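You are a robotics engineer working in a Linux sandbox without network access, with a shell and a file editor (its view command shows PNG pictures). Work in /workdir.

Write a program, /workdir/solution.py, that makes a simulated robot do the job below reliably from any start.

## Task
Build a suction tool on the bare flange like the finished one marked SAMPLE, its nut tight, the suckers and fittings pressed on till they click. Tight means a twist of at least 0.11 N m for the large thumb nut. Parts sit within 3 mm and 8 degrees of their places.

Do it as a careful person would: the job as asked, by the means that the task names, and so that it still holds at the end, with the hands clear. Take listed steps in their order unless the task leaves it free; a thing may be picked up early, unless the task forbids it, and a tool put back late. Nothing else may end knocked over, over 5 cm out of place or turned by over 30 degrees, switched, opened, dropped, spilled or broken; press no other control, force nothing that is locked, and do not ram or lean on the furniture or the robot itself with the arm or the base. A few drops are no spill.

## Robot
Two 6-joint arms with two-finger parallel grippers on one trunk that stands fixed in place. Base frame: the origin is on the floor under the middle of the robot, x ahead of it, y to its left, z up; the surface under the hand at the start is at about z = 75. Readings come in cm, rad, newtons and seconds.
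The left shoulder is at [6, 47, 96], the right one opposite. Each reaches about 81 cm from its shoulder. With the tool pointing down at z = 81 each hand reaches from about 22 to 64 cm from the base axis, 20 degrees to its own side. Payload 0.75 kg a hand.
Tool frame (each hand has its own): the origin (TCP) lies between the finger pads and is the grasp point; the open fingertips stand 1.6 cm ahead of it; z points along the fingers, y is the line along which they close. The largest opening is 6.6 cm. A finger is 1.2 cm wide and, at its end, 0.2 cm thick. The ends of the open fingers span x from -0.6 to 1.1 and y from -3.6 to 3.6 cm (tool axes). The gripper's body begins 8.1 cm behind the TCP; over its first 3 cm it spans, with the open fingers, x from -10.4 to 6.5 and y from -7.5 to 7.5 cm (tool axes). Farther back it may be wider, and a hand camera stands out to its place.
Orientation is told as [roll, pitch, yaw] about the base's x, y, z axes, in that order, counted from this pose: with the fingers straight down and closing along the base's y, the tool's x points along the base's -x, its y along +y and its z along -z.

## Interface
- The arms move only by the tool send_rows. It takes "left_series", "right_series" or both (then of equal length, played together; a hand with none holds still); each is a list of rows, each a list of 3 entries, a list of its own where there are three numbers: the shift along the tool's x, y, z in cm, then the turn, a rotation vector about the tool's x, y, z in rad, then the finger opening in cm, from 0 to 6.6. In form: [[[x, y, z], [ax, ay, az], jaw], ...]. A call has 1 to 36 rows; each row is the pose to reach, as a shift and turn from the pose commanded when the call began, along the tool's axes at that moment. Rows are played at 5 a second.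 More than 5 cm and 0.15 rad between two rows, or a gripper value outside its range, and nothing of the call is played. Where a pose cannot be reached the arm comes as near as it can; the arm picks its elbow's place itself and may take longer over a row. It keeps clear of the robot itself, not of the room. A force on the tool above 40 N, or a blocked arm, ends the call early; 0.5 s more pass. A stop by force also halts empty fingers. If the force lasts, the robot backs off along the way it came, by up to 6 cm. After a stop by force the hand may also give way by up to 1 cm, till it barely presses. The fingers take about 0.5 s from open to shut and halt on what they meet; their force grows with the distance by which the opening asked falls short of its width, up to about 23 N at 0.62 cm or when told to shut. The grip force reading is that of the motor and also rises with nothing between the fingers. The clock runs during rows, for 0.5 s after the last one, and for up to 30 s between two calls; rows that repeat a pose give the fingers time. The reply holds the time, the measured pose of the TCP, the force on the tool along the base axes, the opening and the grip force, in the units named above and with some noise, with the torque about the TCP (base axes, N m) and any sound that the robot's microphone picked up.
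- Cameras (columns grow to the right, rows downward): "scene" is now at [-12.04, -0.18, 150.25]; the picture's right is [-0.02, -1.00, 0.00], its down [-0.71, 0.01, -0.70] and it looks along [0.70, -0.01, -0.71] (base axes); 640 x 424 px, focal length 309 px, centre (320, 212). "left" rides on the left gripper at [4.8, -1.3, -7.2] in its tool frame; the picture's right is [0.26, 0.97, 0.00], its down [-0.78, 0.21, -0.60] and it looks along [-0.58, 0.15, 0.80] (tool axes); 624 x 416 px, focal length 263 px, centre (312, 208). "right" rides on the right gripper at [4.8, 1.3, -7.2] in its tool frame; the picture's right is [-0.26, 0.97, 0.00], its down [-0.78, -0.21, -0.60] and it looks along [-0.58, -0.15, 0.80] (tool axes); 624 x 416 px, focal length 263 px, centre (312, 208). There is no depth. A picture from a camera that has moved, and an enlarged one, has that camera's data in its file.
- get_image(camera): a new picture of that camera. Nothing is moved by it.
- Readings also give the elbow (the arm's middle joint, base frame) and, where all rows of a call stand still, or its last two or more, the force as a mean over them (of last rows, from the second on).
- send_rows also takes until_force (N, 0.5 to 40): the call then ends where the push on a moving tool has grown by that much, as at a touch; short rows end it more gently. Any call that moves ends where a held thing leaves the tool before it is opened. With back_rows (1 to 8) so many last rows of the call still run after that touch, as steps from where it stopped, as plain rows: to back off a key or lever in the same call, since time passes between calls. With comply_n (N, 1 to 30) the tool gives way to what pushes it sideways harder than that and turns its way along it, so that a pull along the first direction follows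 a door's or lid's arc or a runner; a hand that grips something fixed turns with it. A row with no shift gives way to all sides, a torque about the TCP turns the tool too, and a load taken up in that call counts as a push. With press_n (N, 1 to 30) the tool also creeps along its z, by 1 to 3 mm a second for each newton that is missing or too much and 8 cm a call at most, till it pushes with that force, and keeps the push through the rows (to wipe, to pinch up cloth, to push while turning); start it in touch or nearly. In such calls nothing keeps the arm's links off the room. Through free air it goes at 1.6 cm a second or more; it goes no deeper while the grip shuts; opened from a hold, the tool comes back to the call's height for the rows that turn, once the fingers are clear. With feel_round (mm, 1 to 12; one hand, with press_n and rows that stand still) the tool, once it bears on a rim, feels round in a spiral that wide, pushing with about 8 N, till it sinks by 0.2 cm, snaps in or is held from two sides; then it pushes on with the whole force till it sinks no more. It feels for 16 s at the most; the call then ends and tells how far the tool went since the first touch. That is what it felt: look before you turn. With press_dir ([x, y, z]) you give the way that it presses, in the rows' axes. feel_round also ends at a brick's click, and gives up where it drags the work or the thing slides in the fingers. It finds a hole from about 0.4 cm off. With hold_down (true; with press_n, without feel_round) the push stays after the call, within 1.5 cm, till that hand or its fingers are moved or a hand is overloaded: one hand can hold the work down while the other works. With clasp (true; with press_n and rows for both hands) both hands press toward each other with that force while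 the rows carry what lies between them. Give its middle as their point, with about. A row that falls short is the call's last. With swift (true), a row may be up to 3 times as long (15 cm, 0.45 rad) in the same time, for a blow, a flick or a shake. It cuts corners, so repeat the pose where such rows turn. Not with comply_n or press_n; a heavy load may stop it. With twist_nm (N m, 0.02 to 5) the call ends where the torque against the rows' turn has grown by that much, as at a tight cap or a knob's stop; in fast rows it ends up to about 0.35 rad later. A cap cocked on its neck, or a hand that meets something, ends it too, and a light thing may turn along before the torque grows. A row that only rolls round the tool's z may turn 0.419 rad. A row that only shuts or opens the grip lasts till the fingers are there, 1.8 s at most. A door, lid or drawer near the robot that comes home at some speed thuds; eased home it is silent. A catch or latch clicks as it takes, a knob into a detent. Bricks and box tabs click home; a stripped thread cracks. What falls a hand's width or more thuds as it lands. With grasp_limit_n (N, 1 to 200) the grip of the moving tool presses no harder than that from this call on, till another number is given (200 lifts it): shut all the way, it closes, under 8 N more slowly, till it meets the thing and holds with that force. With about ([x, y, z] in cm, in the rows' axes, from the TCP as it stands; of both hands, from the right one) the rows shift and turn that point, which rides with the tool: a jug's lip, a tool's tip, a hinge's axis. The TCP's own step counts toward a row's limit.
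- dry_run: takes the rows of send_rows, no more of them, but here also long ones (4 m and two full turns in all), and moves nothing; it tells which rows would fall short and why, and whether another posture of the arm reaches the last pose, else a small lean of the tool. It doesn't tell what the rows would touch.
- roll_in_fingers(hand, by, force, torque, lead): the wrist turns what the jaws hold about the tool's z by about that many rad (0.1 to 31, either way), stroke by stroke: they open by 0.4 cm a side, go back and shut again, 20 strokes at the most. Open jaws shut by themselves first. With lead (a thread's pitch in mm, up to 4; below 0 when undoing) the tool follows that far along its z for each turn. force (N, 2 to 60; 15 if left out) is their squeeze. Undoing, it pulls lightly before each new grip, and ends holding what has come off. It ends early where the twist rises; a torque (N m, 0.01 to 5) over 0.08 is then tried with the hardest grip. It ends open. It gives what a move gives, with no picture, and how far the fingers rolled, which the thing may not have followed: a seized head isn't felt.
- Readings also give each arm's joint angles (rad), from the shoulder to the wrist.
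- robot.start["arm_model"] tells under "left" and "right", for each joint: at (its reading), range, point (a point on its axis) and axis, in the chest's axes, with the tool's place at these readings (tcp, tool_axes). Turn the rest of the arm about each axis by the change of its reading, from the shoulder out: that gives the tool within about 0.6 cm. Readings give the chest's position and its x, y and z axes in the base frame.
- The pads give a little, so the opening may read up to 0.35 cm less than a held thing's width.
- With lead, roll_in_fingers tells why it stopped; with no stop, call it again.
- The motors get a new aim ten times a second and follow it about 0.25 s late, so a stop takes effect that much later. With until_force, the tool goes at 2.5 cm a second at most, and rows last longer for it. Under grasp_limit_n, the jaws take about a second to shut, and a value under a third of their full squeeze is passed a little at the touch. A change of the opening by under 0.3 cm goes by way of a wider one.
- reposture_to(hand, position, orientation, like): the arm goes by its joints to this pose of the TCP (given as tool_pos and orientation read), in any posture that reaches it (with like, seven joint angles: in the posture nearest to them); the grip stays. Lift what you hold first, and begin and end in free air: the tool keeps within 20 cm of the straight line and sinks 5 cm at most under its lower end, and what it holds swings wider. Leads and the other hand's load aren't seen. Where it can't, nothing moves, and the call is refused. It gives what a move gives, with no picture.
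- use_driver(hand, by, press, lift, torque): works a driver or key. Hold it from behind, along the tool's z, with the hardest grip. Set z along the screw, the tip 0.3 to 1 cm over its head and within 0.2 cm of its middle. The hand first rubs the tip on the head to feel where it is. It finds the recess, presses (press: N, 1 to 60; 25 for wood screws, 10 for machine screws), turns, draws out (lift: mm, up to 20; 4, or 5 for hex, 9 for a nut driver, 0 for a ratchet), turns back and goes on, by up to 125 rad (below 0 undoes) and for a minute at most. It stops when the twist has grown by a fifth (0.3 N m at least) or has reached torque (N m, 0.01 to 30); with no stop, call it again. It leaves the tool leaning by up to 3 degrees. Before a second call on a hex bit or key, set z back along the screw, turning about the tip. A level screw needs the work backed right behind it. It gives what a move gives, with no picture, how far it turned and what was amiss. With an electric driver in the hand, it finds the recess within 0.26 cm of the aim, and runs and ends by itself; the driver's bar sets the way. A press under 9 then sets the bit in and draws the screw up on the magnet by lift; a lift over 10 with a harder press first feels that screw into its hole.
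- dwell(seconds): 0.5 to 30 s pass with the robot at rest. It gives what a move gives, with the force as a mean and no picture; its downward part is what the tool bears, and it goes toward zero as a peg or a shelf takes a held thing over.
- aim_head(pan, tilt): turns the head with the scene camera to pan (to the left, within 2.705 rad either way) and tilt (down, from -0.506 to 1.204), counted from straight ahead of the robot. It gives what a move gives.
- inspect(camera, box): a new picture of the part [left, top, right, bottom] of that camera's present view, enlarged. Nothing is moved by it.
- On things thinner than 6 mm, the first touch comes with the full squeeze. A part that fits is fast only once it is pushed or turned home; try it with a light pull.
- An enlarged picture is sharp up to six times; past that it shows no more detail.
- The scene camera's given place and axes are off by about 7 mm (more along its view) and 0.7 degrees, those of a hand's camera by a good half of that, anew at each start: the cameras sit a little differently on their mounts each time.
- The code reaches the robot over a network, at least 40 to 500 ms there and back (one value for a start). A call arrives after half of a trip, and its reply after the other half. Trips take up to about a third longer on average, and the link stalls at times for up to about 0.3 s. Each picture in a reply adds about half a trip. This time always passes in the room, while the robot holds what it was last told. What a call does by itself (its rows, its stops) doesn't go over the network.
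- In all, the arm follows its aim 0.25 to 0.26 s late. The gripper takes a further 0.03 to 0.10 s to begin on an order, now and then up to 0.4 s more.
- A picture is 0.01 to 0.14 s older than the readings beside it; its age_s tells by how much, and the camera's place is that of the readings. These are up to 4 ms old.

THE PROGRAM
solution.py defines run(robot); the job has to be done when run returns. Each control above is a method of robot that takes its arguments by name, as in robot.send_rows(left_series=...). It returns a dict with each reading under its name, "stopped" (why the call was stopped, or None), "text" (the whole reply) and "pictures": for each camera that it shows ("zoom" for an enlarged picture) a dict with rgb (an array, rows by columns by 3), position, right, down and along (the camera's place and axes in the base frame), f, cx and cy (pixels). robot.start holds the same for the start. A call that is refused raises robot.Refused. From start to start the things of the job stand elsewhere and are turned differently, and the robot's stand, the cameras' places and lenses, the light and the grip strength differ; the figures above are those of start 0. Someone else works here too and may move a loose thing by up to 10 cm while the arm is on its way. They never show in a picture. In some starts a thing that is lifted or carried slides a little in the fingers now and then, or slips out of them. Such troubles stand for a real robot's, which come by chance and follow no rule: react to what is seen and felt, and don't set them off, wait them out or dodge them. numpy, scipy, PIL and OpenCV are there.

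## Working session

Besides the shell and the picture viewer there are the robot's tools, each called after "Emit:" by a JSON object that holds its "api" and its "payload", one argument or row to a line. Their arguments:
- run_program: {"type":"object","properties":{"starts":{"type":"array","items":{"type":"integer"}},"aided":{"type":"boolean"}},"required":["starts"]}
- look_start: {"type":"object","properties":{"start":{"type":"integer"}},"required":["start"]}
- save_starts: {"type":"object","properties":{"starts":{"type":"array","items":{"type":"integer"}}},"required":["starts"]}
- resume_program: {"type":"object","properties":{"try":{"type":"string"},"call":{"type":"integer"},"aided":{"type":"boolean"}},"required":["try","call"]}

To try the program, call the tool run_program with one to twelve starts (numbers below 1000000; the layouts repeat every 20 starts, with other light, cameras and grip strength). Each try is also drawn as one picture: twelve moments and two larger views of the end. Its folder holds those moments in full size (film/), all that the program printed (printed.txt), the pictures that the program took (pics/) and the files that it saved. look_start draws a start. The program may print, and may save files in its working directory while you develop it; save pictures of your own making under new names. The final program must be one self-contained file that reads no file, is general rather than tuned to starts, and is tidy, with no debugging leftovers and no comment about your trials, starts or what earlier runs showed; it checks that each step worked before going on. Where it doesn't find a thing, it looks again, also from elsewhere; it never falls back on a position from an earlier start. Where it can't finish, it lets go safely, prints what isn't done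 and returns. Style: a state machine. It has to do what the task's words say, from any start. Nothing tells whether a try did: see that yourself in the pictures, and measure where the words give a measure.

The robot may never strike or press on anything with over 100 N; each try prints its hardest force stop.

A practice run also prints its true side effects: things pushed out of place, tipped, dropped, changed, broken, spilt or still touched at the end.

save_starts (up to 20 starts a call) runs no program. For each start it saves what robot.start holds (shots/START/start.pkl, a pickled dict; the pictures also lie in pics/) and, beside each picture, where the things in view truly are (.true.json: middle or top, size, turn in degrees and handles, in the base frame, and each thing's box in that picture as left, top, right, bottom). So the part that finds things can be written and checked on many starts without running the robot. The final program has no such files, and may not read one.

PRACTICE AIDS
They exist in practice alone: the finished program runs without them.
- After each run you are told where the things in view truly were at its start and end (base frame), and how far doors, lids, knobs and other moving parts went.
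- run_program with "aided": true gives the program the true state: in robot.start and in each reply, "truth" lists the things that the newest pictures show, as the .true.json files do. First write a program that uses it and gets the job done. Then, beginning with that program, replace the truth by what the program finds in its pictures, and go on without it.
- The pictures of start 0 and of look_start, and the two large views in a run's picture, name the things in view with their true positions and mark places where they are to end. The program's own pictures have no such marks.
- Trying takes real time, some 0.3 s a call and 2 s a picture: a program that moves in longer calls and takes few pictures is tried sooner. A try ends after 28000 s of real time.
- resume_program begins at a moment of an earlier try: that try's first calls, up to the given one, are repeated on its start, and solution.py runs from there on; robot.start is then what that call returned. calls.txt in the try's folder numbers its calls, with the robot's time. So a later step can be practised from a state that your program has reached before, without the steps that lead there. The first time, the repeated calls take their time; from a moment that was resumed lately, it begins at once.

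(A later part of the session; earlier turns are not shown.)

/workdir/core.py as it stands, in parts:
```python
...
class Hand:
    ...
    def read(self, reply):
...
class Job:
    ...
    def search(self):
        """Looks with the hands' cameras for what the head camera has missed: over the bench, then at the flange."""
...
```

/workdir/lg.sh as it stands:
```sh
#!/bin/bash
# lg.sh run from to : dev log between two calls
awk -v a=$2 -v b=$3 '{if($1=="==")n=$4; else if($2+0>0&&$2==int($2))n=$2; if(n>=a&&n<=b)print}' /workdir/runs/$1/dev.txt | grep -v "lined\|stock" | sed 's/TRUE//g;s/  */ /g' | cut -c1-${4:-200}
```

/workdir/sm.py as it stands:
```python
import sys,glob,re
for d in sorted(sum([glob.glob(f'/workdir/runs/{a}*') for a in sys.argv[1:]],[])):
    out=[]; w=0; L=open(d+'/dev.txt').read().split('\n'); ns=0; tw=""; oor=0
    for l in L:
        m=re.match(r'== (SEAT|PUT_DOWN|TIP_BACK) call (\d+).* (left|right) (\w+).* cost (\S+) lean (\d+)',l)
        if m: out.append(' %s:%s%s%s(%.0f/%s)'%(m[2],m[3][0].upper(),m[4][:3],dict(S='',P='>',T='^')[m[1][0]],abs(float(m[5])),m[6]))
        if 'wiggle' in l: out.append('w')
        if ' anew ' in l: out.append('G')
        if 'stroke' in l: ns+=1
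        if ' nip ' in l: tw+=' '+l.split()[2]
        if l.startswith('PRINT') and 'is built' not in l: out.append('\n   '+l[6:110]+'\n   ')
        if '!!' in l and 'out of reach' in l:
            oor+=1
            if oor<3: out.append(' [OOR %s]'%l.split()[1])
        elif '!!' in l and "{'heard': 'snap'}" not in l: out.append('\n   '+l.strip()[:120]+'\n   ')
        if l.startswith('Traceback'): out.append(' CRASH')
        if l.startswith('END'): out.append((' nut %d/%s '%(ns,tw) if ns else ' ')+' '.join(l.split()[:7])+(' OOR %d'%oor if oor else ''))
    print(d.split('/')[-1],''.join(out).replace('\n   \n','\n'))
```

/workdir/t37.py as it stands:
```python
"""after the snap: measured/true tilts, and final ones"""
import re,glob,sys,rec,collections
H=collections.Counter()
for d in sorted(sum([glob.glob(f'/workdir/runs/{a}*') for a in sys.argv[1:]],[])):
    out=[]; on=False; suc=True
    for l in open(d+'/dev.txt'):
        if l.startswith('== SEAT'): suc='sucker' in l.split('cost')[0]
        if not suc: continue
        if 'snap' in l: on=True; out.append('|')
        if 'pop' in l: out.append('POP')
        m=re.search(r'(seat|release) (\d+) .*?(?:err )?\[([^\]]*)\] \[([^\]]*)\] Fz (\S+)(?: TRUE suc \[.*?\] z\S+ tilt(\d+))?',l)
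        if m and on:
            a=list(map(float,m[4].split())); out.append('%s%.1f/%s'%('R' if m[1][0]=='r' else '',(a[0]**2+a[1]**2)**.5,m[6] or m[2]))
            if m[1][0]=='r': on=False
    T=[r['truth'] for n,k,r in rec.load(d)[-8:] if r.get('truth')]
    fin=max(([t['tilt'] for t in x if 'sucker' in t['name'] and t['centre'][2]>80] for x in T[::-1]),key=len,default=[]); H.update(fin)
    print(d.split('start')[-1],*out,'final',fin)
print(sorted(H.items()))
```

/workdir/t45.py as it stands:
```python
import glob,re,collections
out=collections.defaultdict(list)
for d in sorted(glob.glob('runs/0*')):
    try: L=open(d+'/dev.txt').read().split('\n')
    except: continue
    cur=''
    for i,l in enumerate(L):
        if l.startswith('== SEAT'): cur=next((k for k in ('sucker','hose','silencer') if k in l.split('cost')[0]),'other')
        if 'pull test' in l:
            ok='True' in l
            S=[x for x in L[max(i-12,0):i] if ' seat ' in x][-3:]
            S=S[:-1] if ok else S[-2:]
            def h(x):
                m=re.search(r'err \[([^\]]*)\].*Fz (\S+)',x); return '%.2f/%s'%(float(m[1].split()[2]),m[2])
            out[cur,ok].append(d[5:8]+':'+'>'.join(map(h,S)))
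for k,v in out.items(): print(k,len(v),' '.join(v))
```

Emit:
{"api": "run_program", "payload": {
  "starts": [77,78,79,80,81,82,940003,940008],
  "aided": true
}}

```text
start 77: the program ran to its end; ended at 696 s after 503 calls; force stops 0; side effects: none; picture: runs/038_start77/film.png
truly, at the start (base frame, cm): bare tool flange middle [41.7, 0.3, 78.9], turned 27.0 degrees; red collar middle [46.2, 11.0, 76.2], turned 74.0 degrees; black cross arm middle [36.4, 24.1, 76.6], turned 62.0 degrees; white cross arm middle [34.0, -10.2, 76.1], turned -11.0 degrees; large thumb nut middle [27.4, 6.3, 75.7], turned 41.0 degrees; black hose fitting middle [24.5, -4.1, 76.2], turned 25.0 degrees; brass silencer middle [29.4, -28.1, 76.3], turned -50.0 degrees; blue sucker middle [47.4, 19.7, 76.1], turned 158.0 degrees; blue sucker middle [38.7, 14.3, 76.1], turned -1.0 degrees; blue sucker middle [24.4, -17.3, 76.1], turned -10.0 degrees; blue sucker middle [36.4, -20.4, 76.1], turned 179.0 degrees; small wooden holder middle [44.5, -17.0, 75.5], turned -90.0 degrees; short test block middle [55.0, -25.0, 78.7], turned -93.0 degrees; middle test block middle [63.0, -23.5, 79.5], turned -88.0 degrees
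truly, at the end (base frame, cm): bare tool flange middle [33.5, -1.6, 78.9], turned 18.0 degrees; red collar middle [33.5, -1.6, 77.8], turned 46.0 degrees; black cross arm middle [33.5, -1.6, 80.6], turned 17.0 degrees; white cross arm middle [33.5, -1.6, 81.1], turned 108.0 degrees; large thumb nut middle [33.5, -1.6, 81.7], turned -104.0 degrees; black hose fitting middle [31.0, -5.6, 77.1], turned -87.0 degrees; brass silencer middle [37.8, -3.4, 77.1], turned 75.0 degrees; blue sucker middle [38.8, 0.0, 82.5], turned 87.0 degrees; blue sucker middle [31.8, 3.7, 82.5], turned -28.0 degrees; blue sucker middle [35.2, -7.0, 82.5], turned -97.0 degrees; blue sucker middle [28.1, -3.3, 82.5], turned 151.0 degrees; usb stick middle [51.4, -56.7, 75.4], turned -20.0 degrees; short test block middle [55.0, -25.0, 78.7], turned -93.0 degrees; small wooden holder middle [44.5, -17.0, 75.5], turned -90.0 degrees; down button middle [63.7, -37.7, 79.8], slid to -0.0 (shut 0.0, open 0.3); speed dial middle [64.2, -45.3, 80.4], turned to 70.0 degrees (shut 0.0, open 70.0)
truly, parts that move: down button slides from 0 (shut) to 3 (open) mm: -0 at the start, -0 to -0 on the way, -0 at the end; speed dial turns from 0 (shut) to 70 (open) degrees: 70 at the start, 70 to 70 on the way, 70 at the end; parts scale tare button slides from 0 (shut) to 2 (open) mm: -0 at the start, -0 to -0 on the way, -0 at the end

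start 78: the program ran to its end; ended at 831 s after 568 calls; force stops 0; side effects: none; picture: runs/038_start78/film.png
truly, at the start (base frame, cm): bare tool flange middle [45.9, -4.6, 78.9], turned 165.0 degrees; red collar middle [30.5, -2.2, 76.2], turned 147.0 degrees; black cross arm middle [33.8, 7.5, 76.6], turned 10.0 degrees; white cross arm middle [33.6, -32.9, 76.1], turned 163.0 degrees; large thumb nut middle [45.9, -13.9, 75.7], turned -160.0 degrees; black hose fitting middle [24.0, -14.4, 76.2], turned 34.0 degrees; brass silencer middle [30.6, -9.3, 76.3], turned -123.0 degrees; blue sucker middle [47.8, 11.9, 76.1], turned -71.0 degrees; blue sucker middle [44.6, 5.3, 76.1], turned 5.0 degrees; blue sucker middle [25.1, -8.9, 76.1], turned -134.0 degrees; blue sucker middle [33.8, -14.8, 76.1], turned -167.0 degrees; small wooden holder middle [44.5, -27.0, 75.5], turned -90.0 degrees; short test block middle [55.0, -35.0, 78.7], turned -93.0 degrees; middle test block middle [63.0, -33.5, 79.5], turned -88.0 degrees; power switch middle [64.2, -43.2, 79.8], turned to 20.0 degrees (shut 0.0, open 20.0)
truly, at the end (base frame, cm): bare tool flange middle [34.2, -3.8, 78.9], turned 160.0 degrees; red collar middle [34.2, -3.9, 77.8], turned 142.0 degrees; black cross arm middle [34.2, -3.9, 80.6], turned 162.0 degrees; white cross arm middle [34.3, -3.9, 81.1], turned -109.0 degrees; large thumb nut middle [34.2, -3.8, 81.7], turned 143.0 degrees; black hose fitting middle [38.6, -2.2, 77.1], turned 44.0 degrees; brass silencer middle [31.9, 0.2, 77.1], turned 141.0 degrees; blue sucker middle [36.1, 1.4, 82.5], turned -132.0 degrees; blue sucker middle [28.9, -2.1, 82.5], turned 12.0 degrees; blue sucker middle [32.4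, -9.1, 82.5], turned 118.0 degrees; blue sucker middle [39.6, -5.6, 82.5], turned -123.0 degrees; small wooden holder middle [44.5, -27.0, 75.5], turned -90.0 degrees; short test block middle [55.0, -35.0, 78.7], turned -93.0 degrees; down button middle [63.7, -47.7, 79.8], slid to -0.0 (shut 0.0, open 0.3); power switch middle [64.2, -43.2, 79.8], turned to 20.0 degrees (shut 0.0, open 20.0); middle test block middle [63.0, -33.5, 79.5], turned -88.0 degrees
truly, parts that move: power switch turns from 0 (shut) to 20 (open) degrees: 20 at the start, 20 to 20 on the way, 20 at the end; down button slides from 0 (shut) to 3 (open) mm: -0 at the start, -0 to -0 on the way, -0 at the end; parts scale tare button slides from 0 (shut) to 2 (open) mm: -0 at the start, -0 to -0 on the way, -0 at the end; speed dial turns from 0 (shut) to 70 (open) degrees: 70 at the start, 70 to 70 on the way, 70 at the end; probe button slides from 0 (shut) to 3 (open) mm: -0 at the start, -0 to -0 on the way, -0 at the end

start 79: the program ran to its end; ended at 906 s after 622 calls; force stops 0; side effects: none; picture: runs/038_start79/film.png
truly, at the start (base frame, cm): bare tool flange middle [42.4, 9.9, 78.9], turned -92.0 degrees; red collar middle [33.2, 18.3, 76.2], turned -165.0 degrees; black cross arm middle [30.0, 34.2, 76.6], turned 83.0 degrees; white cross arm middle [25.7, -12.0, 76.1], turned -75.0 degrees; large thumb nut middle [38.3, -12.3, 75.7], turned 74.0 degrees; black hose fitting middle [32.7, -7.0, 76.2], turned -3.0 degrees; brass silencer middle [24.0, 15.1, 76.3], turned -116.0 degrees; blue sucker middle [45.9, 22.7, 76.1], turned 27.0 degrees; blue sucker middle [26.5, 10.5, 76.1], turned 102.0 degrees; blue sucker middle [31.1, 1.6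, 76.1], turned 38.0 degrees; blue sucker middle [32.6, 23.1, 76.1], turned -94.0 degrees; small wooden holder middle [44.5, -7.0, 75.5], turned -90.0 degrees; short test block middle [55.0, -15.0, 78.7], turned -93.0 degrees; middle test block middle [63.0, -13.5, 79.5], turned -88.0 degrees; lid middle [83.0, 37.0, 96.0], turned -90.0 degrees; tall test block middle [71.0, -15.0, 80.5], turned -82.0 degrees
truly, at the end (base frame, cm): bare tool flange middle [31.8, 3.7, 78.9], turned -119.0 degrees; red collar middle [31.8, 3.7, 77.8], turned 166.0 degrees; black cross arm middle [31.8, 3.7, 80.6], turned 61.0 degrees; white cross arm middle [31.8, 3.7, 81.1], turned 151.0 degrees; large thumb nut middle [31.8, 3.7, 81.7], turned 1.0 degrees; black hose fitting middle [31.0, 8.3, 77.1], turned -152.0 degrees; brass silencer middle [27.4, 2.0, 77.1], turned 51.0 degrees; blue sucker middle [36.7, 0.9, 82.5], turned -23.0 degrees; blue sucker middle [34.6, 8.6, 82.5], turned 54.0 degrees; blue sucker middle [29.1, -1.2, 82.5], turned 38.0 degrees; blue sucker middle [26.9, 6.4, 82.5], turned -80.0 degrees; usb stick middle [51.4, -46.7, 75.4], turned -20.0 degrees; speed dial middle [64.2, -35.3, 80.4], turned to 70.0 degrees (shut 0.0, open 70.0); probe button middle [64.1, -31.0, 79.8], slid to -0.0 (shut 0.0, open 0.3)
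truly, parts that move: parts scale tare button slides from 0 (shut) to 2 (open) mm: -0 at the start, -0 to -0 on the way, -0 at the end; speed dial turns from 0 (shut) to 70 (open) degrees: 70 at the start, 70 to 70 on the way, 70 at the end; probe button slides from 0 (shut) to 3 (open) mm: -0 at the start, -0 to -0 on the way, -0 at the end; down button slides from 0 (shut) to 3 (open) mm: -0 at the start, -0 to -0 on the way, -0 at the end; power switch turns from 0 (shut) to 20 (open) degrees: 20 at the start, 20 to 20 on the way, 20 at the end

start 80: the program ran to its end; ended at 1040 s after 571 calls; force stops 0; side effects: none; picture: runs/038_start80/film.png
truly, at the start (base frame, cm): bare tool flange middle [45.8, 4.5, 78.9], turned -97.0 degrees; red collar middle [42.7, -5.0, 76.2], turned 96.0 degrees; black cross arm middle [41.2, 20.7, 76.6], turned 124.0 degrees; white cross arm middle [35.3, 2.0, 76.1], turned -82.0 degrees; large thumb nut middle [51.5, -4.6, 75.7], turned -123.0 degrees; black hose fitting middle [44.4, -22.9, 76.2], turned 72.0 degrees; brass silencer middle [45.0, -9.1, 76.3], turned -160.0 degrees; blue sucker middle [28.8, 0.8, 76.1], turned -83.0 degrees; blue sucker middle [51.2, 14.6, 76.1], turned 141.0 degrees; blue sucker middle [31.6, -9.2, 76.1], turned 78.0 degrees; blue sucker middle [30.5, -20.5, 76.1], turned -99.0 degrees; small wooden holder middle [49.5, -17.0, 75.5], turned -90.0 degrees; short test block middle [60.0, -25.0, 78.7], turned -93.0 degrees; middle test block middle [68.0, -23.5, 79.5], turned -88.0 degrees
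truly, at the end (base frame, cm): bare tool flange middle [36.7, 3.6, 78.9], turned -133.0 degrees; red collar middle [36.6, 3.6, 77.8], turned 157.0 degrees; black cross arm middle [36.7, 3.6, 80.6], turned -134.0 degrees; white cross arm middle [36.7, 3.6, 81.1], turned -44.0 degrees; large thumb nut middle [36.7, 3.6, 81.7], turned -91.0 degrees; black hose fitting middle [37.0, 8.2, 77.1], turned -62.0 degrees; brass silencer middle [32.0, 3.0, 77.1], turned 113.0 degrees; blue sucker middle [40.6, 7.6, 82.5], turned 162.0 degrees; blue sucker middle [32.6, 7.4, 82.5], turned 113.0 degrees; blue sucker middle [40.7, -0.3, 82.5], turned 84.0 degrees; blue sucker middle [32.7, -0.4, 82.5], turned -102.0 degrees; usb stick middle [56.4, -56.7, 75.4], turned -20.0 degrees; small wooden holder middle [49.5, -17.0, 75.5], turned -90.0 degrees; short test block middle [60.0, -25.0, 78.7], turned -93.0 degrees
truly, parts that move: parts scale tare button slides from 0 (shut) to 2 (open) mm: -0 at the start, -0 to -0 on the way, -0 at the end; power switch turns from 0 (shut) to 20 (open) degrees: 20 at the start, 20 to 20 on the way, 20 at the end; down button slides from 0 (shut) to 3 (open) mm: -0 at the start, -0 to -0 on the way, -0 at the end

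start 81: the program ran to its end; ended at 891 s after 575 calls; force stops 0; side effects: none; picture: runs/038_start81/film.png
truly, at the start (base frame, cm): bare tool flange middle [38.6, -0.3, 78.9], turned 17.0 degrees; red collar middle [37.0, 12.3, 76.2], turned -177.0 degrees; black cross arm middle [44.1, 14.6, 76.6], turned 101.0 degrees; white cross arm middle [23.9, 1.8, 76.1], turned -110.0 degrees; large thumb nut middle [29.4, -21.3, 75.7], turned 166.0 degrees; black hose fitting middle [38.3, -28.0, 76.2], turned -63.0 degrees; brass silencer middle [26.2, -27.1, 76.3], turned -22.0 degrees; blue sucker middle [33.5, 18.5, 76.1], turned 143.0 degrees; blue sucker middle [32.0, 11.1, 76.1], turned -174.0 degrees; blue sucker middle [24.8, -13.6, 76.1], turned -31.0 degrees; blue sucker middle [32.5, -16.4, 76.1], turned 20.0 degrees; small wooden holder middle [39.5, -17.0, 75.5], turned -90.0 degrees; short test block middle [50.0, -25.0, 78.7], turned -93.0 degrees; middle test block middle [58.0, -23.5, 79.5], turned -88.0 degrees; power switch middle [59.2, -33.2, 79.8], turned to 20.0 degrees (shut 0.0, open 20.0); down button middle [58.7, -37.7, 79.8], slid to -0.0 (shut 0.0, open 0.3)
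truly, at the end (base frame, cm): bare tool flange middle [37.2, 2.7, 78.9], turned -5.0 degrees; red collar middle [37.2, 2.6, 77.8], turned 117.0 degrees; black cross arm middle [37.2, 2.7, 80.6], turned -6.0 degrees; white cross arm middle [37.2, 2.7, 81.1], turned -95.0 degrees; large thumb nut middle [37.2, 2.7, 81.7], turned 131.0 degrees; black hose fitting middle [33.4, 0.0, 77.1], turned -53.0 degrees; brass silencer middle [40.5, -0.6, 77.1], turned 79.0 degrees; blue sucker middle [42.8, 2.1, 82.5], turned 135.0 degrees; blue sucker middle [37.7, 8.3, 82.5], turned 167.0 degrees; blue sucker middle [31.7, 3.3, 82.5], turned 169.0 degrees; blue sucker middle [36.8, -2.9, 82.5], turned 61.0 degrees; usb stick middle [46.4, -56.7, 75.4], turned -20.0 degrees; short test block middle [50.0, -25.0, 78.7], turned -93.0 degrees; speed dial middle [59.2, -45.3, 80.4], turned to 70.0 degrees (shut 0.0, open 70.0); probe button middle [59.1, -41.0, 79.8], slid to -0.0 (shut 0.0, open 0.3); small wooden holder middle [39.5, -17.0, 75.5], turned -90.0 degrees
truly, parts that move: power switch turns from 0 (shut) to 20 (open) degrees: 20 at the start, 20 to 20 on the way, 20 at the end; down button slides from 0 (shut) to 3 (open) mm: -0 at the start, -0 to -0 on the way, -0 at the end; speed dial turns from 0 (shut) to 70 (open) degrees: 70 at the start, 70 to 70 on the way, 70 at the end; probe button slides from 0 (shut) to 3 (open) mm: -0 at the start, -0 to -0 on the way, -0 at the end; parts scale tare button slides from 0 (shut) to 2 (open) mm: -0 at the start, -0 to -0 on the way, -0 at the end; emergency stop slides from 0 (shut) to 7 (open) mm: 0 at the start, 0 to 0 on the way, 0 at the end

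start 82: the program ran to its end; ended at 828 s after 586 calls; force stops 0; side effects: none; picture: runs/038_start82/film.png
truly, at the start (base frame, cm): bare tool flange middle [43.0, 8.6, 78.9], turned -88.0 degrees; red collar middle [29.9, 10.0, 76.2], turned -12.0 degrees; black cross arm middle [36.7, 26.5, 76.6], turned 178.0 degrees; white cross arm middle [34.4, -2.4, 76.1], turned -82.0 degrees; large thumb nut middle [28.5, -6.6, 75.7], turned 151.0 degrees; black hose fitting middle [44.5, -1.3, 76.2], turned 12.0 degrees; brass silencer middle [34.5, 11.7, 76.3], turned -170.0 degrees; blue sucker middle [24.7, 15.2, 76.1], turned -80.0 degrees; blue sucker middle [32.5, 16.1, 76.1], turned 3.0 degrees; blue sucker middle [37.1, -15.2, 76.1], turned -98.0 degrees; blue sucker middle [32.7, -23.5, 76.1], turned 67.0 degrees; small wooden holder middle [44.5, -12.0, 75.5], turned -90.0 degrees; short test block middle [55.0, -20.0, 78.7], turned -93.0 degrees; middle test block middle [63.0, -18.5, 79.5], turned -88.0 degrees; power switch middle [64.2, -28.2, 79.8], turned to 20.0 degrees (shut 0.0, open 20.0); tall test block middle [71.0, -20.0, 80.5], turned -82.0 degrees
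truly, at the end (base frame, cm): bare tool flange middle [35.4, 2.5, 78.9], turned -112.0 degrees; red collar middle [35.4, 2.5, 77.8], turned -33.0 degrees; black cross arm middle [35.4, 2.5, 80.6], turned 68.0 degrees; white cross arm middle [35.4, 2.5, 81.1], turned 158.0 degrees; large thumb nut middle [35.4, 2.5, 81.7], turned 129.0 degrees; black hose fitting middle [34.0, 7.0, 77.1], turned -10.0 degrees; brass silencer middle [31.2, 0.3, 77.1], turned -86.0 degrees; blue sucker middle [40.6, 0.4, 82.5], turned 89.0 degrees; blue sucker middle [37.5, 7.7, 82.5], turned -35.0 degrees; blue sucker middle [30.2, 4.6, 82.5], turned -149.0 degrees; blue sucker middle [33.2, -2.7, 82.5], turned 89.0 degrees; usb stick middle [51.4, -51.7, 75.4], turned -20.0 degrees; speed dial middle [64.2, -40.3, 80.4], turned to 70.0 degrees (shut 0.0, open 70.0); short test block middle [55.0, -20.0, 78.7], turned -93.0 degrees; probe button middle [64.1, -36.0, 79.8], slid to -0.0 (shut 0.0, open 0.3); down button middle [63.8, -32.7, 79.8], slid to -0.0 (shut 0.0, open 0.3)
truly, parts that move: power switch turns from 0 (shut) to 20 (open) degrees: 20 at the start, 20 to 20 on the way, 20 at the end; speed dial turns from 0 (shut) to 70 (open) degrees: 70 at the start, 70 to 70 on the way, 70 at the end; probe button slides from 0 (shut) to 3 (open) mm: -0 at the start, -0 to -0 on the way, -0 at the end; down button slides from 0 (shut) to 3 (open) mm: -0 at the start, -0 to -0 on the way, -0 at the end; parts scale tare button slides from 0 (shut) to 2 (open) mm: -0 at the start, -0 to -0 on the way, -0 at the end

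start 940003: the program ran to its end; ended at 872 s after 660 calls; force stops 0; side effects: none; picture: runs/038_start940003/film.png
truly, at the start (base frame, cm): bare tool flange middle [45.9, -9.7, 78.9], turned 109.0 degrees; red collar middle [27.9, -5.0, 76.2], turned 95.0 degrees; black cross arm middle [43.4, 20.6, 76.6], turned -77.0 degrees; white cross arm middle [29.6, -13.6, 76.1], turned 3.0 degrees; large thumb nut middle [37.2, 1.3, 75.7], turned -102.0 degrees; black hose fitting middle [31.6, -18.3, 76.2], turned 100.0 degrees; brass silencer middle [34.1, -37.3, 76.3], turned -145.0 degrees; blue sucker middle [36.8, 17.7, 76.1], turned 138.0 degrees; blue sucker middle [36.1, 11.6, 76.1], turned -90.0 degrees; blue sucker middle [45.7, 8.0, 76.1], turned 99.0 degrees; blue sucker middle [31.5, -27.6, 76.1], turned -175.0 degrees; small wooden holder middle [44.5, -22.0, 75.5], turned -90.0 degrees; short test block middle [55.0, -30.0, 78.7], turned -93.0 degrees; middle test block middle [63.0, -28.5, 79.5], turned -88.0 degrees
truly, at the end (base frame, cm): bare tool flange middle [34.8, -1.0, 78.9], turned 95.0 degrees; black cross arm middle [34.8, -1.0, 80.6], turned -84.0 degrees; white cross arm middle [34.8, -1.0, 81.1], turned 6.0 degrees; large thumb nut middle [34.8, -1.0, 81.7], turned -115.0 degrees; black hose fitting middle [38.1, -4.4, 77.1], turned 180.0 degrees; brass silencer middle [37.5, 2.8, 77.1], turned 83.0 degrees; blue sucker middle [40.4, -0.4, 82.5], turned -4.0 degrees; blue sucker middle [29.2, -1.6, 82.5], turned -37.0 degrees; blue sucker middle [34.3, 4.5, 82.6], turned 29.0 degrees; blue sucker middle [35.3, -6.6, 82.5], turned -136.0 degrees; short test block middle [55.0, -30.0, 78.7], turned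 -93.0 degrees; small wooden holder middle [44.5, -22.0, 75.5], turned -90.0 degrees; usb stick middle [51.4, -61.7, 75.4], turned -20.0 degrees; down button middle [63.7, -42.7, 79.8], slid to -0.0 (shut 0.0, open 0.3); probe button middle [64.1, -46.0, 79.8], slid to -0.0 (shut 0.0, open 0.3); speed dial middle [64.2, -50.3, 80.4], turned to 70.0 degrees (shut 0.0, open 70.0)
truly, parts that move: down button slides from 0 (shut) to 3 (open) mm: -0 at the start, -0 to -0 on the way, -0 at the end; probe button slides from 0 (shut) to 3 (open) mm: -0 at the start, -0 to -0 on the way, -0 at the end; parts scale tare button slides from 0 (shut) to 2 (open) mm: -0 at the start, -0 to -0 on the way, -0 at the end; power switch turns from 0 (shut) to 20 (open) degrees: 20 at the start, 20 to 20 on the way, 20 at the end; speed dial turns from 0 (shut) to 70 (open) degrees: 70 at the start, 70 to 70 on the way, 70 at the end

start 940008: the program ran to its end; ended at 1016 s after 630 calls; force stops 0; side effects: none; picture: runs/038_start940008/film.png
truly, at the start (base frame, cm): bare tool flange middle [44.5, 0.3, 78.9], turned -92.0 degrees; red collar middle [49.2, 9.2, 76.2], turned -90.0 degrees; black cross arm middle [34.1, 21.2, 76.6], turned 7.0 degrees; white cross arm middle [34.9, -11.9, 76.1], turned 91.0 degrees; large thumb nut middle [42.2, -27.6, 75.7], turned 8.0 degrees; black hose fitting middle [41.4, 9.3, 76.2], turned -1.0 degrees; brass silencer middle [51.6, -5.6, 76.3], turned -177.0 degrees; blue sucker middle [52.4, 17.4, 76.1], turned 79.0 degrees; blue sucker middle [35.1, 2.4, 76.1], turned -169.0 degrees; blue sucker middle [33.5, 10.6, 76.1], turned -21.0 degrees; blue sucker middle [35.9, -24.9, 76.1], turned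 -78.0 degrees; small wooden holder middle [49.5, -22.0, 75.5], turned -90.0 degrees; short test block middle [60.0, -30.0, 78.7], turned -93.0 degrees; middle test block middle [68.0, -28.5, 79.5], turned -88.0 degrees; power switch middle [69.2, -38.2, 79.8], turned to 20.0 degrees (shut 0.0, open 20.0); down button middle [68.7, -42.7, 79.8], slid to -0.0 (shut 0.0, open 0.3)
truly, at the end (base frame, cm): bare tool flange middle [28.9, -2.1, 78.9], turned -111.0 degrees; red collar middle [28.9, -2.1, 77.8], turned -127.0 degrees; black cross arm middle [28.9, -2.1, 80.6], turned -112.0 degrees; white cross arm middle [28.9, -2.1, 81.1], turned -21.0 degrees; large thumb nut middle [28.9, -2.1, 81.7], turned 19.0 degrees; black hose fitting middle [27.4, 2.4, 77.1], turned -37.0 degrees; brass silencer middle [24.8, -4.4, 77.1], turned 178.0 degrees; blue sucker middle [23.6, 0.0, 82.6], turned 77.0 degrees; blue sucker middle [26.9, -7.3, 82.5], turned 151.0 degrees; blue sucker middle [31.0, 3.2, 82.5], turned -89.0 degrees; blue sucker middle [34.2, -4.1, 82.5], turned 34.0 degrees; small wooden holder middle [49.5, -22.0, 75.5], turned -90.0 degrees; short test block middle [60.0, -30.0, 78.7], turned -93.0 degrees
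truly, parts that move: power switch turns from 0 (shut) to 20 (open) degrees: 20 at the start, 20 to 20 on the way, 20 at the end; down button slides from 0 (shut) to 3 (open) mm: -0 at the start, -0 to -0 on the way, -0 at the end; parts scale tare button slides from 0 (shut) to 2 (open) mm: -0 at the start, -0 to -0 on the way, -0 at the end
```

```bash
cd /workdir; python3 sm.py 038 | cut -c1-330 | head -60; python3 t37.py 038 | cut -c1-200; python3 t45.py | grep -o "038:[^ ]*" | tr '\n' ' '
```

```text
038_start77  45:Lfla>(0/7) 63:Rhos(0/1) 85:Rsil(1/8)w 111:Lred(1/2) 137:Lbla(1/1) 173:Rwhi(4/1)ww 218:Lthu(0/9) 381:Rsuc(0/8) 413:Lsuc(0/6)w 446:Rsuc(0/2) 477:Lsuc(0/1) nut 7/ 0.28 END call 503 t 696.2 real 856
038_start78  44:Rred>(0/0) 62:Rfla>(0/7) 79:Rhos(0/8)w 107:Rsil(0/1)ww 135:Rred(1/2) 164:Lbla(4/8)ww 205:Rwhi(9/0)
   !! 238 {'stopped': 'stopped in row 4 (right hand): the held thing left the tool; the commanded pose is now the measured 
   238 PICK: stopped in row 4 (right hand): the held thing left the tool; the commanded pose is now the mea
   268 examined PLAN [ 45.16 -12.92] t0 [0.71 0.7  0.4 ] TRUE thu [45.9, -14.1] z75.0 tilt0 yaw-154.0
    277:Rthu(1/1) 444:Rsuc(0/1) 475:Rsuc(0/0)w 511:Lsuc(0/7) 539:Lsuc(0/7) nut 7/ 0.21 END call 568 t 831.0 real 907
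038_start79  44:Rsuc>(0/0) 62:Lfla>(0/1) 80:Rhos(0/8)w 107:Lsil(0/1)w 132:Lred(1/2) 157:Lbla(1/1) 190:Rwhi(1/1) 223:Rthu(0/1) 405:Lsuc(0/6)ww
   449 SEAT: the sucker does not find its way on 
    459:Lsuc(13/40)ww 523:Lsuc(0/1)w 558:Lsuc(0/4)w 593:Rsuc(0/2)w nut 7/ 0.24 END call 622 t 906.4 real 1071
038_start80  48:Lwhi>(5/1) 65:Lfla>(0/7) 83:Rhos(1/15) 111:Rsil(0/1) 134:Rred(1/7) 161:Lbla(1/0)w 197:Lwhi(1/0)w 240:Rthu(4/15)ww 413:Lsuc(0/2)w 454:Rsuc(0/7)
   483 PICK: the sucker is not where it was seen 0.03/148 -0.00/137
   497 examined PLAN [ 29.45 -21.67] t0 [0.73 0.72 0.28] TRUE suc [30.5, -20.5] z75.0 tilt0 yaw-99.0
   502 examined PLAN [47.16 22.92] t0 [0.79 0.78 0.25] TRUE suc [48.7, 23.9] z75.0 tilt0 yaw145.0
    512:Rsuc(0/1) 549:Lsuc(0/2) nut 7/ 0.25 END call 571 t 1039.9 real 1067
038_start81  44:Rhos(0/7) 68:Rsil(0/8)w 96:Lred(1/8) 123:Lbla>(1/14) 140:Lbla(1/7)w 180:Lwhi>(0/8) 197:Lwhi(1/0) 232:Rthu(0/5)w 391:Rsuc(0/8) 426:Lsuc(0/9)ww
   464 SEAT: the sucker does not find its way on 
    474:Lsuc(10/25)w 516:Lsuc(0/6) 547:Rsuc(0/1)w nut 7/ 0.16 END call 575 t 890.4 real 1077
038_start82  44:Rwhi>(0/0) 62:Lfla>(0/1) 82:Lhos(3/15)wG 117:Lsil(0/7)w 146:Lred(1/0) 172:Lbla(1/1)w 208:Rwhi(1/0) 241:Rthu(0/7)w 405:Lsuc(0/7)w
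   447 pull test True
    463:Rsuc(0/8) 495:Lsuc(0/1)wwww 557:Rsuc(0/2)w nut 7/ 0.2 END call 586 t 827.5 real 969
038_start940003  45:Lthu>(5/4) 63:Rfla>(0/7) 80:Rhos(0/1)w 110:Rsil(1/7)w
   122 MUTED
   146 pull test True
    158:Rred(1/1) 186:Lbla(1/0) 220:Rwhi(1/1) 253:Lthu(0/6)w 420:Lsuc(1/8)w
   444 LEANED 16 z81.0 tilt17 yaw-4.0
    457:Lsuc(0/1)
   478 LEANED 17 z80.9 tilt15 yaw31.0
    490:Lsuc(0/3)
   509 LEANED 14 81.0 tilt14 yaw-31.0
    522:Rsuc(0/1)
   543 LEANED 10 1.0 tilt10 yaw-135.0
   551 INSPECT: the second sucker on the white arm does not look right 0.78/180 0.70/34 0.67/122 0.81/109
   551 inspected CHECK ['6', '8', '7', '7']
    559:Rsuc(1/11)
   587 pull test True
   605 INSPECT: the first sucker on the white arm does not look right 0.67/37 0.65/121 0.80/106 0.79/178
   605 inspected CHECK ['5', '6', '6', '1']
    614:Lsuc(0/3)G
   648 pull test True
   659 inspected FINISH ['4', '5', '2', '1']
    nut 7/ 0.29 END call 660 t 872.3 real 1104
038_start940008 
   39 examined PLAN [ 37.94 -12.42] t0 [0.76 0.76 0.65] TRUE whi [34.9, -11.9] z75.0 tilt0 yaw91.0
    49:Rwhi>(0/0) 66:Rsuc>(0/8) 83:Rfla>(0/14) 101:Lhos(0/0) 124:Rsil(0/15)w 152:Lred(1/8) 183:Lbla(1/1)w 221:Rwhi(1/1) 257:Rthu(0/1) 439:Lsuc(0/7)
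   466 LEANED 15 z81.0 tilt15 yaw77.0
    479:Rsuc(0/3)
   498 LEANED 10  z81.1 tilt9 yaw35.0
    510:Rsuc(0/2)
   530 LEANED 15 81.1 tilt10 yaw151.0
    543:Lsuc(0/2)
   566 LEANED 17 81.0 tilt16 yaw-75.0
   574 INSPECT: the second sucker on the black arm does not look right 0.75/127 0.83/179 0.75/128 0.79/193
   574 inspected CHECK ['6', '10', '5', '5']
    584:Lsuc(0/2)
   614 pull test True
   629 inspected FINISH ['5', '2', '4', '4']
    nut 7/ 0.25 END call 630 t 1015.5 real 1172
77 | 1.2/1 R1.2/399 | 1.0/1 R1.0/433 | 0.6/2 R0.6/464 | 2.3/1 R2.3/494 final [1, 2, 1, 0]
78 | 1.2/1 R1.2/461 | 0.6/3 R0.6/498 | 2.1/1 R2.1/527 | 1.6/1 R1.6/559 final [2, 1, 1, 1]
79 | 4.5/5 0.9/2 R0.9/511 | 1.7/2 R1.7/545 | 1.1/4 R1.1/578 | 1.1/1 R1.1/613 final [1, 0, 0, 1]
80 | 1.1/2 R1.1/441 | 0.7/0 R0.7/477 | 0.1/3 R0.1/534 | 1.2/0 R1.2/562 final [0, 2, 1, 1]
81 | 0.6/3 R0.6/413 | 3.3/3 1.1/1 R1.1/503 | 0.1/1 R0.1/534 | 1.8/1 R1.8/566 final [1, 1, 1, 1]
82 | 1.3/1 R1.3/482 | 0.9/2 R0.9/544 | 0.4/2 R0.4/577 final [3, 1, 1, 2]
940003 | 2.5/2 R16.6/444 | 2.0/1 R17.1/478 | 0.3/2 R14.6/509 | 1.6/0 R9.2/543 final [1, 2, 4, 5]
940008 | 3.2/1 0.2/2 R15.6/466 | 0.6/1 R10.9/498 | 0.7/3 R16.1/530 | 1.3/1 R16.7/566 final [4, 5, 2, 4]
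[(0, 4), (1, 16), (2, 6), (3, 1), (4, 3), (5, 2)]
038:-0.29/8.7>0.24/-6.0 038:-0.27/14.2>0.20/-6.4 038:-0.16/7.2>0.17/-7.5 038:-0.19/12.8>0.04/-4.8 038:0.01/20.0>-0.00/-8.4 
```

```bash
cd /workdir; f() { ./lg.sh $1 $2 $3 260 | grep -v "lined\|stock" | sed 's/| fl .* err/ err/; s/ fla .*//; s/ yaw.*//' | cut -c1-150; }; f 038_start79 405 449; f 038_start81 426 464; f 038_start82 495 545
```

```text
== SEAT call 405 t 607.3 real 687 left sucker cost 0.0 lean 6 head -123 [47.6 23.33 76.69] -> [38.66 1.29 81.47] first sucker on the white arm
 seat 408 held 0.70/106 [0.4 0.01 0.69] [ 7.2 -0.6] w2.36  err [0.26 0.17 3.25] [-2.1 -0.2 -0.8] Fz -0.5 suc [36.9, 0.5] z84.6 tilt2
 seat 411 held 0.66/115 [0.44 0. 0.67] [ 5.6 -0.6] w2.36  err [-0.05 -0.11 1.31] [ 1.3 0.1 -0.1] Fz 2.7 suc [37.0, 0.8] z82.7 tilt0
 wiggle 415 0.2 [ 0.03 -0.14 0.58] Fz 5.9
 seat 418 held 0.71/108 [0.45 0.01 0.56] [ 0.5 -0.3] w2.22  err [ 0.23 -0.06 0.61] [6.2 0.2 0.2] Fz 4.8 suc [36.7, 0.7] z81.8 tilt6
 seat 421 held 0.57/123 0.78/124 [0.47 0. 0.32] [-16.2 -0.3] w2.19  err [ 0.17 -0.04 0.5 ] [22.6 0.3 -0.4] Fz 5.8 suc [36.5, 0.7] z81.2 tilt23
 seat 424 held 0.72/124 [ 0.45 -0.01 0.27] [-18.1 -0.1] w2.17  err [ 0.1 -0.07 1.6 ] [ 2.4 -1.3 -0.5] Fz -0.4 suc [36.9, 0.7] z82.9 tilt3
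 seat 430 held 0.73/136 [ 0.49 -0.03 0.19] [-18.6 0.4] w2.17  err [ 0.17 -0.09 0.73] [ 3.1 -0.7 0.6] Fz 6.5 suc [36.8, 0.7] z81.9 tilt3
 wiggle 431 0.2 [-0.05 0.02 0.69] Fz 5.8
 seat 434 held 0.49/147 0.76/137 [ 0.38 0. -0. ] [-33.8 -0.1] w2.13  err [-0.09 0.02 0.46] [19.5 -0.7 0.3] Fz 3.2 suc [36.8, 0.7] z81.2 tilt20
 seat 437 held 0.83/138 [ 0.37 -0.01 0. ] [-33.7 0.2] w2.13  err [-0.04 0.01 1.62] [ 6.8 -11.4 1.7] Fz 2.0 suc [36.9, 0.8] z82.7 tilt14
 seat 440 held 0.82/138 [ 0.37 -0. -0.01] [-33.7 0. ] w2.13  err [ 0.23 -0.08 0.66] [ 7.5 -12. 2.2] Fz 4.7 suc [36.7, 0.8] z81.6 tilt14
 seat 443 held 0.80/137 [ 0.37 -0. 0. ] [-33.8 0. ] w2.13  err [ 0.07 -0.14 1.25] [ 6.4 -12. 1.4] Fz 0.9 suc [36.7, 0.9] z82.3 tilt14
 seat 449 held 0.75/140 [ 0.35 -0. -0.02] [-36.7 0.1] w2.15  err [-0.06 -0.02 0.56] [ 10.8 -12.8 2. ] Fz 3.7 suc [36.8, 0.8] z81.4 tilt17
PRINT 449 SEAT: the sucker does not find its way on 
== RECOVER call 449 t 659.2 real 760 
== SEAT call 426 t 667.4 real 783 left sucker cost 0.3 lean 9 head -134 [33.03 18.67 76.65] -> [42.58 2.04 81.7 ] first sucker on the black arm
 seat 429 held 0.72/121 [0.31 0.01 0.5 ] [6.3 0.5] w2.35  err [ 0.04 -0.37 3.8 ] [1.9 0.8 2.3] Fz 0.3 suc [42.8, 2.1] z85.1 tilt2
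 seat 432 held 0.74/120 [0.3 0. 0.52] [6.3 1.3] w2.35  err [0.06 0.01 1.32] [ 0.2 0.6 -0.1] Fz 0.0 suc [42.8, 1.8] z82.7 tilt1
 wiggle 434 0.2 [ 0.12 -0.05 0.6 ] Fz 6.0
 seat 437 held 0.48/113 0.79/121 [ 0.45 -0. 0.22] [-8.6 0.6] w2.16  err [-0.09 -0.06 0.51] [15.6 -0.2 -1.6] Fz 4.1 suc [42.8, 2.0] z81.4 tilt14
 seat 440 held 0.75/122 [0.41 0.01 0.29] [-8.5 0.7] w2.16  err [-0.21 -0.2 1.51] [ 2.3 -3. -0.1] Fz -0.7 suc [43.1, 2.2] z82.7 tilt4
 seat 446 held 0.71/122 [0.41 0.01 0.28] [-8.7 0.6] w2.16  err [ 0.3 -0.01 0.6 ] [ 3.5 -3.2 0. ] Fz 7.6 suc [42.8, 2.1] z81.8 tilt4
 wiggle 447 0.35 [-0.14 -0.06 0.59] Fz 8.9
 seat 450 held 0.64/136 0.76/141 [0.39 0.01 0.13] [-20.4 -0.7] w2.13  err [-0.07 -0.03 0.41] [14.7 -4.6 -0.2] Fz 4.0 suc [42.9, 2.2] z81.3 tilt14
 seat 453 held 0.83/140 [0.36 0.01 0.17] [-20.5 -0.6] w2.13  err [-0.05 0.1 1.7 ] [ 7.7 -9.6 0.4] Fz -0.2 suc [42.8, 2.2] z82.7 tilt13
 seat 456 held 0.81/140 [0.37 0.01 0.15] [-20.3 -0.7] w2.13  err [ 0.25 -0.04 0.67] [ 9.1 -9.9 0.7] Fz 3.9 suc [42.7, 2.3] z81.6 tilt13
 seat 459 held 0.83/140 [0.36 0.01 0.16] [-20.4 -0.7] w2.13  err [ 0.11 -0.15 1.14] [ 7.4 -10.2 0.3] Fz -1.1 suc [42.7, 2.4] z82.1 tilt13
 seat 464 held 0.79/147 [0.34 0.02 0.1 ] [-24.1 -0.5] w2.13  err [ 0.1 -0.08 0.56] [13.5 -9.7 1.3] Fz 5.2 suc [42.8, 2.4] z81.4 tilt16
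PRINT 464 SEAT: the sucker does not find its way on 
== RECOVER call 464 t 716.5 real 861 
== SEAT call 495 t 691.7 real 786 left sucker cost -0.3 lean 1 head -49 [30.92 15.62 76.74] -> [36.08 7.35 81.41] second sucker on the black arm
 seat 498 held 0.78/130 [ 0.39 -0.05 0.6 ] [-0.9 -0.5] w2.41  err [-0.11 -0.21 3.39] [-0.2 -0.8 -1.9] Fz -0.2 suc [37.4, 7.8] z84.7 tilt1
 seat 501 held 0.81/129 [ 0.4 -0.05 0.59] [-1. -0.5] w2.41  err [ 0.29 -0.08 1.46] [ 0.4 -0.4 -0.1] Fz 0.2 suc [37.4, 7.4] z82.8 tilt1
 wiggle 504 0.2 [ 0.04 -0.09 0.65] Fz 6.2
 seat 507 held 0.81/136 [ 0.45 -0.06 0.53] [-8.3 0.4] w2.41  err [-0.09 -0.01 0.57] [ 9.4 0.9 -1.2] Fz 4.2 suc [37.5, 7.8] z81.6 tilt7
 seat 510 held 0.83/138 [ 0.45 -0.06 0.52] [-10.4 0.5] w2.41  err [-0.06 0.1 1.23] [0.8 0.2 0.4] Fz -1.5 suc [37.6, 7.7] z82.6 tilt0
 seat 517 held 0.86/137 [ 0.46 -0.06 0.5 ] [-13.3 0.8] w2.37  err [ 0.18 -0.05 0.7 ] [4.2 0.3 0.5] Fz 6.5 suc [37.6, 7.6] z81.9 tilt2
 wiggle 518 0.35 [-0.03 -0.07 0.68] Fz 7.6
 seat 521 held 0.83/149 [ 0.48 -0.06 0.42] [-18.6 0.9] w2.33  err [-0.15 -0. 0.45] [ 9. 0.5 -0.6] Fz 5.1 suc [37.6, 7.7] z81.5 tilt7
 seat 524 held 0.88/151 [ 0.49 -0.05 0.4 ] [-20. 1.] w2.33  err [ 0.02 -0. 1.4 ] [0.8 0.2 1. ] Fz -1.6 suc [37.6, 7.6] z82.8 tilt0
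 wiggle 526 0.2 [ 0.06 -0.06 0.61] Fz 6.6
 seat 529 held 0.87/155 [ 0.5 -0.05 0.35] [-24. 0.8] w2.29  err [0.12 0.06 0.69] [ 5.7 -0.6 -0. ] Fz 6.0 suc [37.6, 7.6] z81.8 tilt3
 wiggle 530 0.35 [ 0.05 -0.07 0.65] Fz 6.3
 seat 533 held 0.85/151 [ 0.53 -0.03 0.24] [-24. -0.2] w2.22  err [-0.15 0.02 0.36] [ 5.4 -0.7 0.8] Fz 3.5 suc [37.6, 7.8] z81.6 tilt3
== PRESS call 533 t 741.0 real 862 
 seat 536 held 0.83/152 [ 0.54 -0.04 0.19] [-26.3 0.2] w2.18  err [-0.15 0.01 0.28] [ 7.3 -0.1 1.4] Fz 8.4 suc [37.7, 7.7] z81.4 tilt5
 !! 541 {'heard': 'snap'}
 seat 544 held 0.82/152 [ 0.54 -0.04 0.19] [-26.9 0.3] w2.18  err [-0.16 0.02 -0.07] [ 0.5 -0.7 -0.4] Fz 2.9 suc [37.7, 7.8] z81.1 tilt2
 release 544 [-0.16 0.02 -0.07] [ 0.5 -0.7 -0.4] Fz 2.9
```

```bash
cd /workdir; cat > t53.py <<'E'
import glob,re,sys
for p in sys.argv[1:]:
  out=[]; W=0
  for d in sorted(glob.glob(f'runs/{p}*')):
    L=open(d+'/dev.txt').read().split('\n')
    for i,l in enumerate(L):
        if l.startswith('== SEAT') and 'sucker' in l.split('cost')[0]:
            o=[]
            for x in L[i+1:]:
                if x.startswith('=='): break
                m=re.search(r'wiggle \d+ \S+ \[([^\]]*)\] Fz (\S+)',x)
                if m: o.append('w%d/%d'%(100*float(m[1].split()[2]),float(m[2])))
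                m=re.search(r'err \[([^\]]*)\] \[([^\]]*)\] Fz (\S+)',x)
                if m:
                    h=float(m[1].split()[2]); a=list(map(float,m[2].split()))
                    if h<.95: o.append('%d/%d^%d'%(100*h,float(m[3]),(a[0]**2+a[1]**2)**.5))
            out.append(','.join(o[:4])); W+=any(x[0]=='w' for x in o)
  print(p,len(out),'wiggled',W,'  '.join(out))
E
python3 t53.py 031 033 036 038
```

```text
031 45 wiggled 11 62/2^0,47/4^3  w63/3,72/2^2,54/3^3  47/5^2  54/4^1  46/3^4  w57/5,47/5^2  54/5^2  39/5^4  56/3^3  37/5^1  50/5^1  56/3^2  54/4^0  57/4^0,48/6^1  45/3^1  w59/2,36/4^4  50/3^1  61/3^2,46/5^3  44/5^3  47/2^0  w60/5,36/6^4  49/4^1  54/3^1  56/3^2  w63/3,42/4^0  52/3^1  46/5^2  50/3^0  w63/2,57/1^2,56/4^3  56/3^1  45/4^5  71/2^1,w65/2,56/2^1  93/-2^2,w59/3,45/2^1  60/3^1,51/4^1  w60/4,47/4^0  74/2^1,w64/4,35/1^0  41/5^1  54/5^1  53/3^0  55/3^4  43/3^0  61/3^2,56/2^2  w64/2,41/2^1  72/6^2,47/4^1  53/4^0
033 44 wiggled 5 55/3^4  56/3^0  56/4^2  37/4^1  56/4^1  59/3^1,59/4^2,42/4^2  61/3^4,40/4^4  37/4^2  51/3^1  46/4^4  w59/3,36/5^1  56/2^1  w72/2,50/0^0  52/4^0  54/2^1  44/6^0  87/1^8,w60/4,39/4^1  54/4^2  51/4^1  56/7^1  56/3^2  53/3^1  46/5^1  49/4^2  57/4^1  63/4^0,44/3^1  45/3^3  54/4^1  w61/2,56/5^1  55/5^3  60/5^2,44/4^3  49/3^1  57/1^1,51/3^2  33/5^0  46/3^2  55/3^3  61/2^1,49/3^1  53/4^1  w68/3,46/4^4  49/4^2  52/3^1  55/4^0  64/2^1,51/4^1  43/3^1
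036 24 wiggled 6 65/3^2,46/3^3  w68/2,38/1^0  59/2^0,35/3^1  53/4^5  55/3^1  w65/4,56/3^5  w59/4,40/5^0  62/3^1,50/4^1  57/2^0,54/3^1  92/1^0,56/3^1  56/5^1  49/4^3  60/2^1,51/4^3  51/3^2  57/3^5,51/3^5  55/3^0  52/5^2  47/4^1  w64/4,45/2^1  40/4^0  w69/2,56/3^4  52/4^2  69/6^2,w59/7,65/7^2,w67/7  71/2^2,56/3^3
038 37 wiggled 15 55/3^0  w66/4,48/5^0  55/4^4  50/5^1  56/3^0  w71/2,57/1^1  56/4^1  48/5^2  w57/5,61/4^6,50/5^22,73/6^3  65/4^1,71/6^2,w68/7,70/6^4  w70/5,57/4^1  w61/7,47/5^4  w64/5,43/5^5  w81/2,54/3^1  61/1^0,57/2^1  67/3^2,64/2^3,47/2^2  39/5^0  56/4^4  w60/6,51/4^15,60/7^4,w59/8  w74/3,55/3^1  56/4^2  w65/4,30/3^2  w61/4,39/4^5  56/3^2  w65/6,56/4^9,70/6^4,w68/7  w67/5,49/4^4  w64/2,48/1^2  52/5^1  49/4^1  56/3^1  19/1^5  -2/1^2  61/3^3,52/4^3  55/2^1  52/3^3  54/4^4  4/3^6
```

```bash
cd /workdir; cat > t54.py <<'E'
import glob,re,sys,numpy as np
np.set_printoptions(precision=3,suppress=True,linewidth=200)
for p in sys.argv[1:]:
  out=[]
  for d in sorted(glob.glob(f'runs/{p}*')):
    L=open(d+'/dev.txt').read().split('\n'); suc=False; on=False
    for l in L:
        if l.startswith('== SEAT'): suc='sucker' in l.split('cost')[0]; side=' left ' in l
        if suc and 'snap' in l: on=True
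        m=re.search(r'err \[([^\]]*)\] \[([^\]]*)\] Fz (\S+)',l)
        if m and on: out.append([*map(float,m[1].split()+m[2].split()[:2]+[m[3]]),side]); on=False
  o=np.array(out); print(p,len(o),o.mean(0),o.std(0)); 
  if p=='038': print(o[:,0]); print(o[:,-1])
E
python3 t54.py 031 033 036 038; ./lg.sh 038_start81 429 437 300;./lg.sh 038_start81 474 503 300 | grep seat | sed 's/.*| fl//'
```

```text
031 44 [ 0.018 -0.    -0.145  0.555  0.055  2.177  0.545] [0.049 0.042 0.098 1.468 1.186 1.27  0.498]
033 42 [ 0.008  0.005 -0.113  1.033  0.064  2.448  0.595] [0.057 0.038 0.08  1.655 1.027 1.333 0.491]
036 23 [ 0.016  0.005 -0.099  0.583 -0.291  2.196  0.565] [0.036 0.038 0.078 2.087 0.913 1.564 0.496]
038 31 [-0.061 -0.005 -0.102  0.723 -0.116  2.239  0.548] [0.045 0.021 0.06  1.395 0.625 1.243 0.498]
[-0.02 -0.14 -0.04 -0.07 -0.03 -0.04 -0.06 -0.06 -0.05 -0.13 -0.07 -0.08 -0.06  0.06 -0.07 -0.05 -0.08 -0.14 -0.08  0.   -0.04 -0.16 -0.04 -0.02 -0.06 -0.   -0.05 -0.07 -0.03 -0.08 -0.13]
[0. 1. 0. 1. 0. 0. 1. 1. 1. 1. 1. 0. 1. 0. 0. 1. 0. 1. 1. 0. 0. 1. 0. 1. 1. 1. 0. 1. 0. 0. 1.]
 seat 429 held 0.72/121 [0.31 0.01 0.5 ] [6.3 0.5] w2.35 | fl 0.56/663 0.56/185 err [ 0.04 -0.37 3.8 ] [1.9 0.8 2.3] Fz 0.3 suc [42.8, 2.1] z85.1 tilt2 yaw4.0 fla [37.4, 2.5] z75.0 tilt0 yaw-6.0
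 seat 432 held 0.74/120 [0.3 0. 0.52] [6.3 1.3] w2.35 | fl 0.60/593 0.50/120 err [0.06 0.01 1.32] [ 0.2 0.6 -0.1] Fz 0.0 suc [42.8, 1.8] z82.7 tilt1 yaw2.0 fla [37.4, 2.5] z75.0 tilt0 yaw-6.0
 wiggle 434 0.2 [ 0.12 -0.05 0.6 ] Fz 6.0
 seat 437 held 0.48/113 0.79/121 [ 0.45 -0. 0.22] [-8.6 0.6] w2.16 | fl 0.64/593 0.50/103 err [-0.09 -0.06 0.51] [15.6 -0.2 -1.6] Fz 4.1 suc [42.8, 2.0] z81.4 tilt14 yaw16.0 fla [37.4, 2.5] z75.0 tilt0 yaw-6.0
 0.54/428 0.49/152 err [ 0.19 -0.27 3.61] [-0.3 0. -0.7] Fz 0.0 suc [42.9, 1.7] z85.0 tilt1 yaw136.0 fla [37.4, 2.5] z75.0 tilt0 yaw-6.0
 0.55/440 0.47/132 err [ 0.04 -0.26 1.37] [ 0.1 0. -1. ] Fz 2.4 suc [42.8, 1.9] z82.7 tilt0 yaw136.0 fla [37.4, 2.5] z75.0 tilt0 yaw-6.0
 0.50/404 0.55/94 err [-0.12 0.05 0.55] [1.5 0.5 2.2] Fz 3.0 suc [42.9, 2.1] z81.8 tilt1 yaw137.0 fla [37.2, 2.7] z75.0 tilt0 yaw-5.0
 0.49/403 0.42/89 err [-0.1 0.05 0.29] [ 2.7 -0.8 1.1] Fz 6.1 suc [42.9, 2.0] z81.5 tilt2 yaw135.0 fla [37.2, 2.7] z75.0 tilt0 yaw-5.0
 0.52/396 0.44/77 err [-0.14 0.02 -0.11] [ 3.3 -0.2 1. ] Fz 1.6 suc [42.9, 2.0] z81.2 tilt3 yaw136.0 fla [37.2, 2.7] z75.0 tilt0 yaw-5.0
 0.56/381 0.63/78 err [-0.2 -0.04 0.05] [ 0.7 0.8 -0.8] Fz 0.0 suc [42.8, 2.1] z81.4 tilt1 yaw134.0 fla [37.2, 2.7] z75.0 tilt0 yaw-5.0
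```

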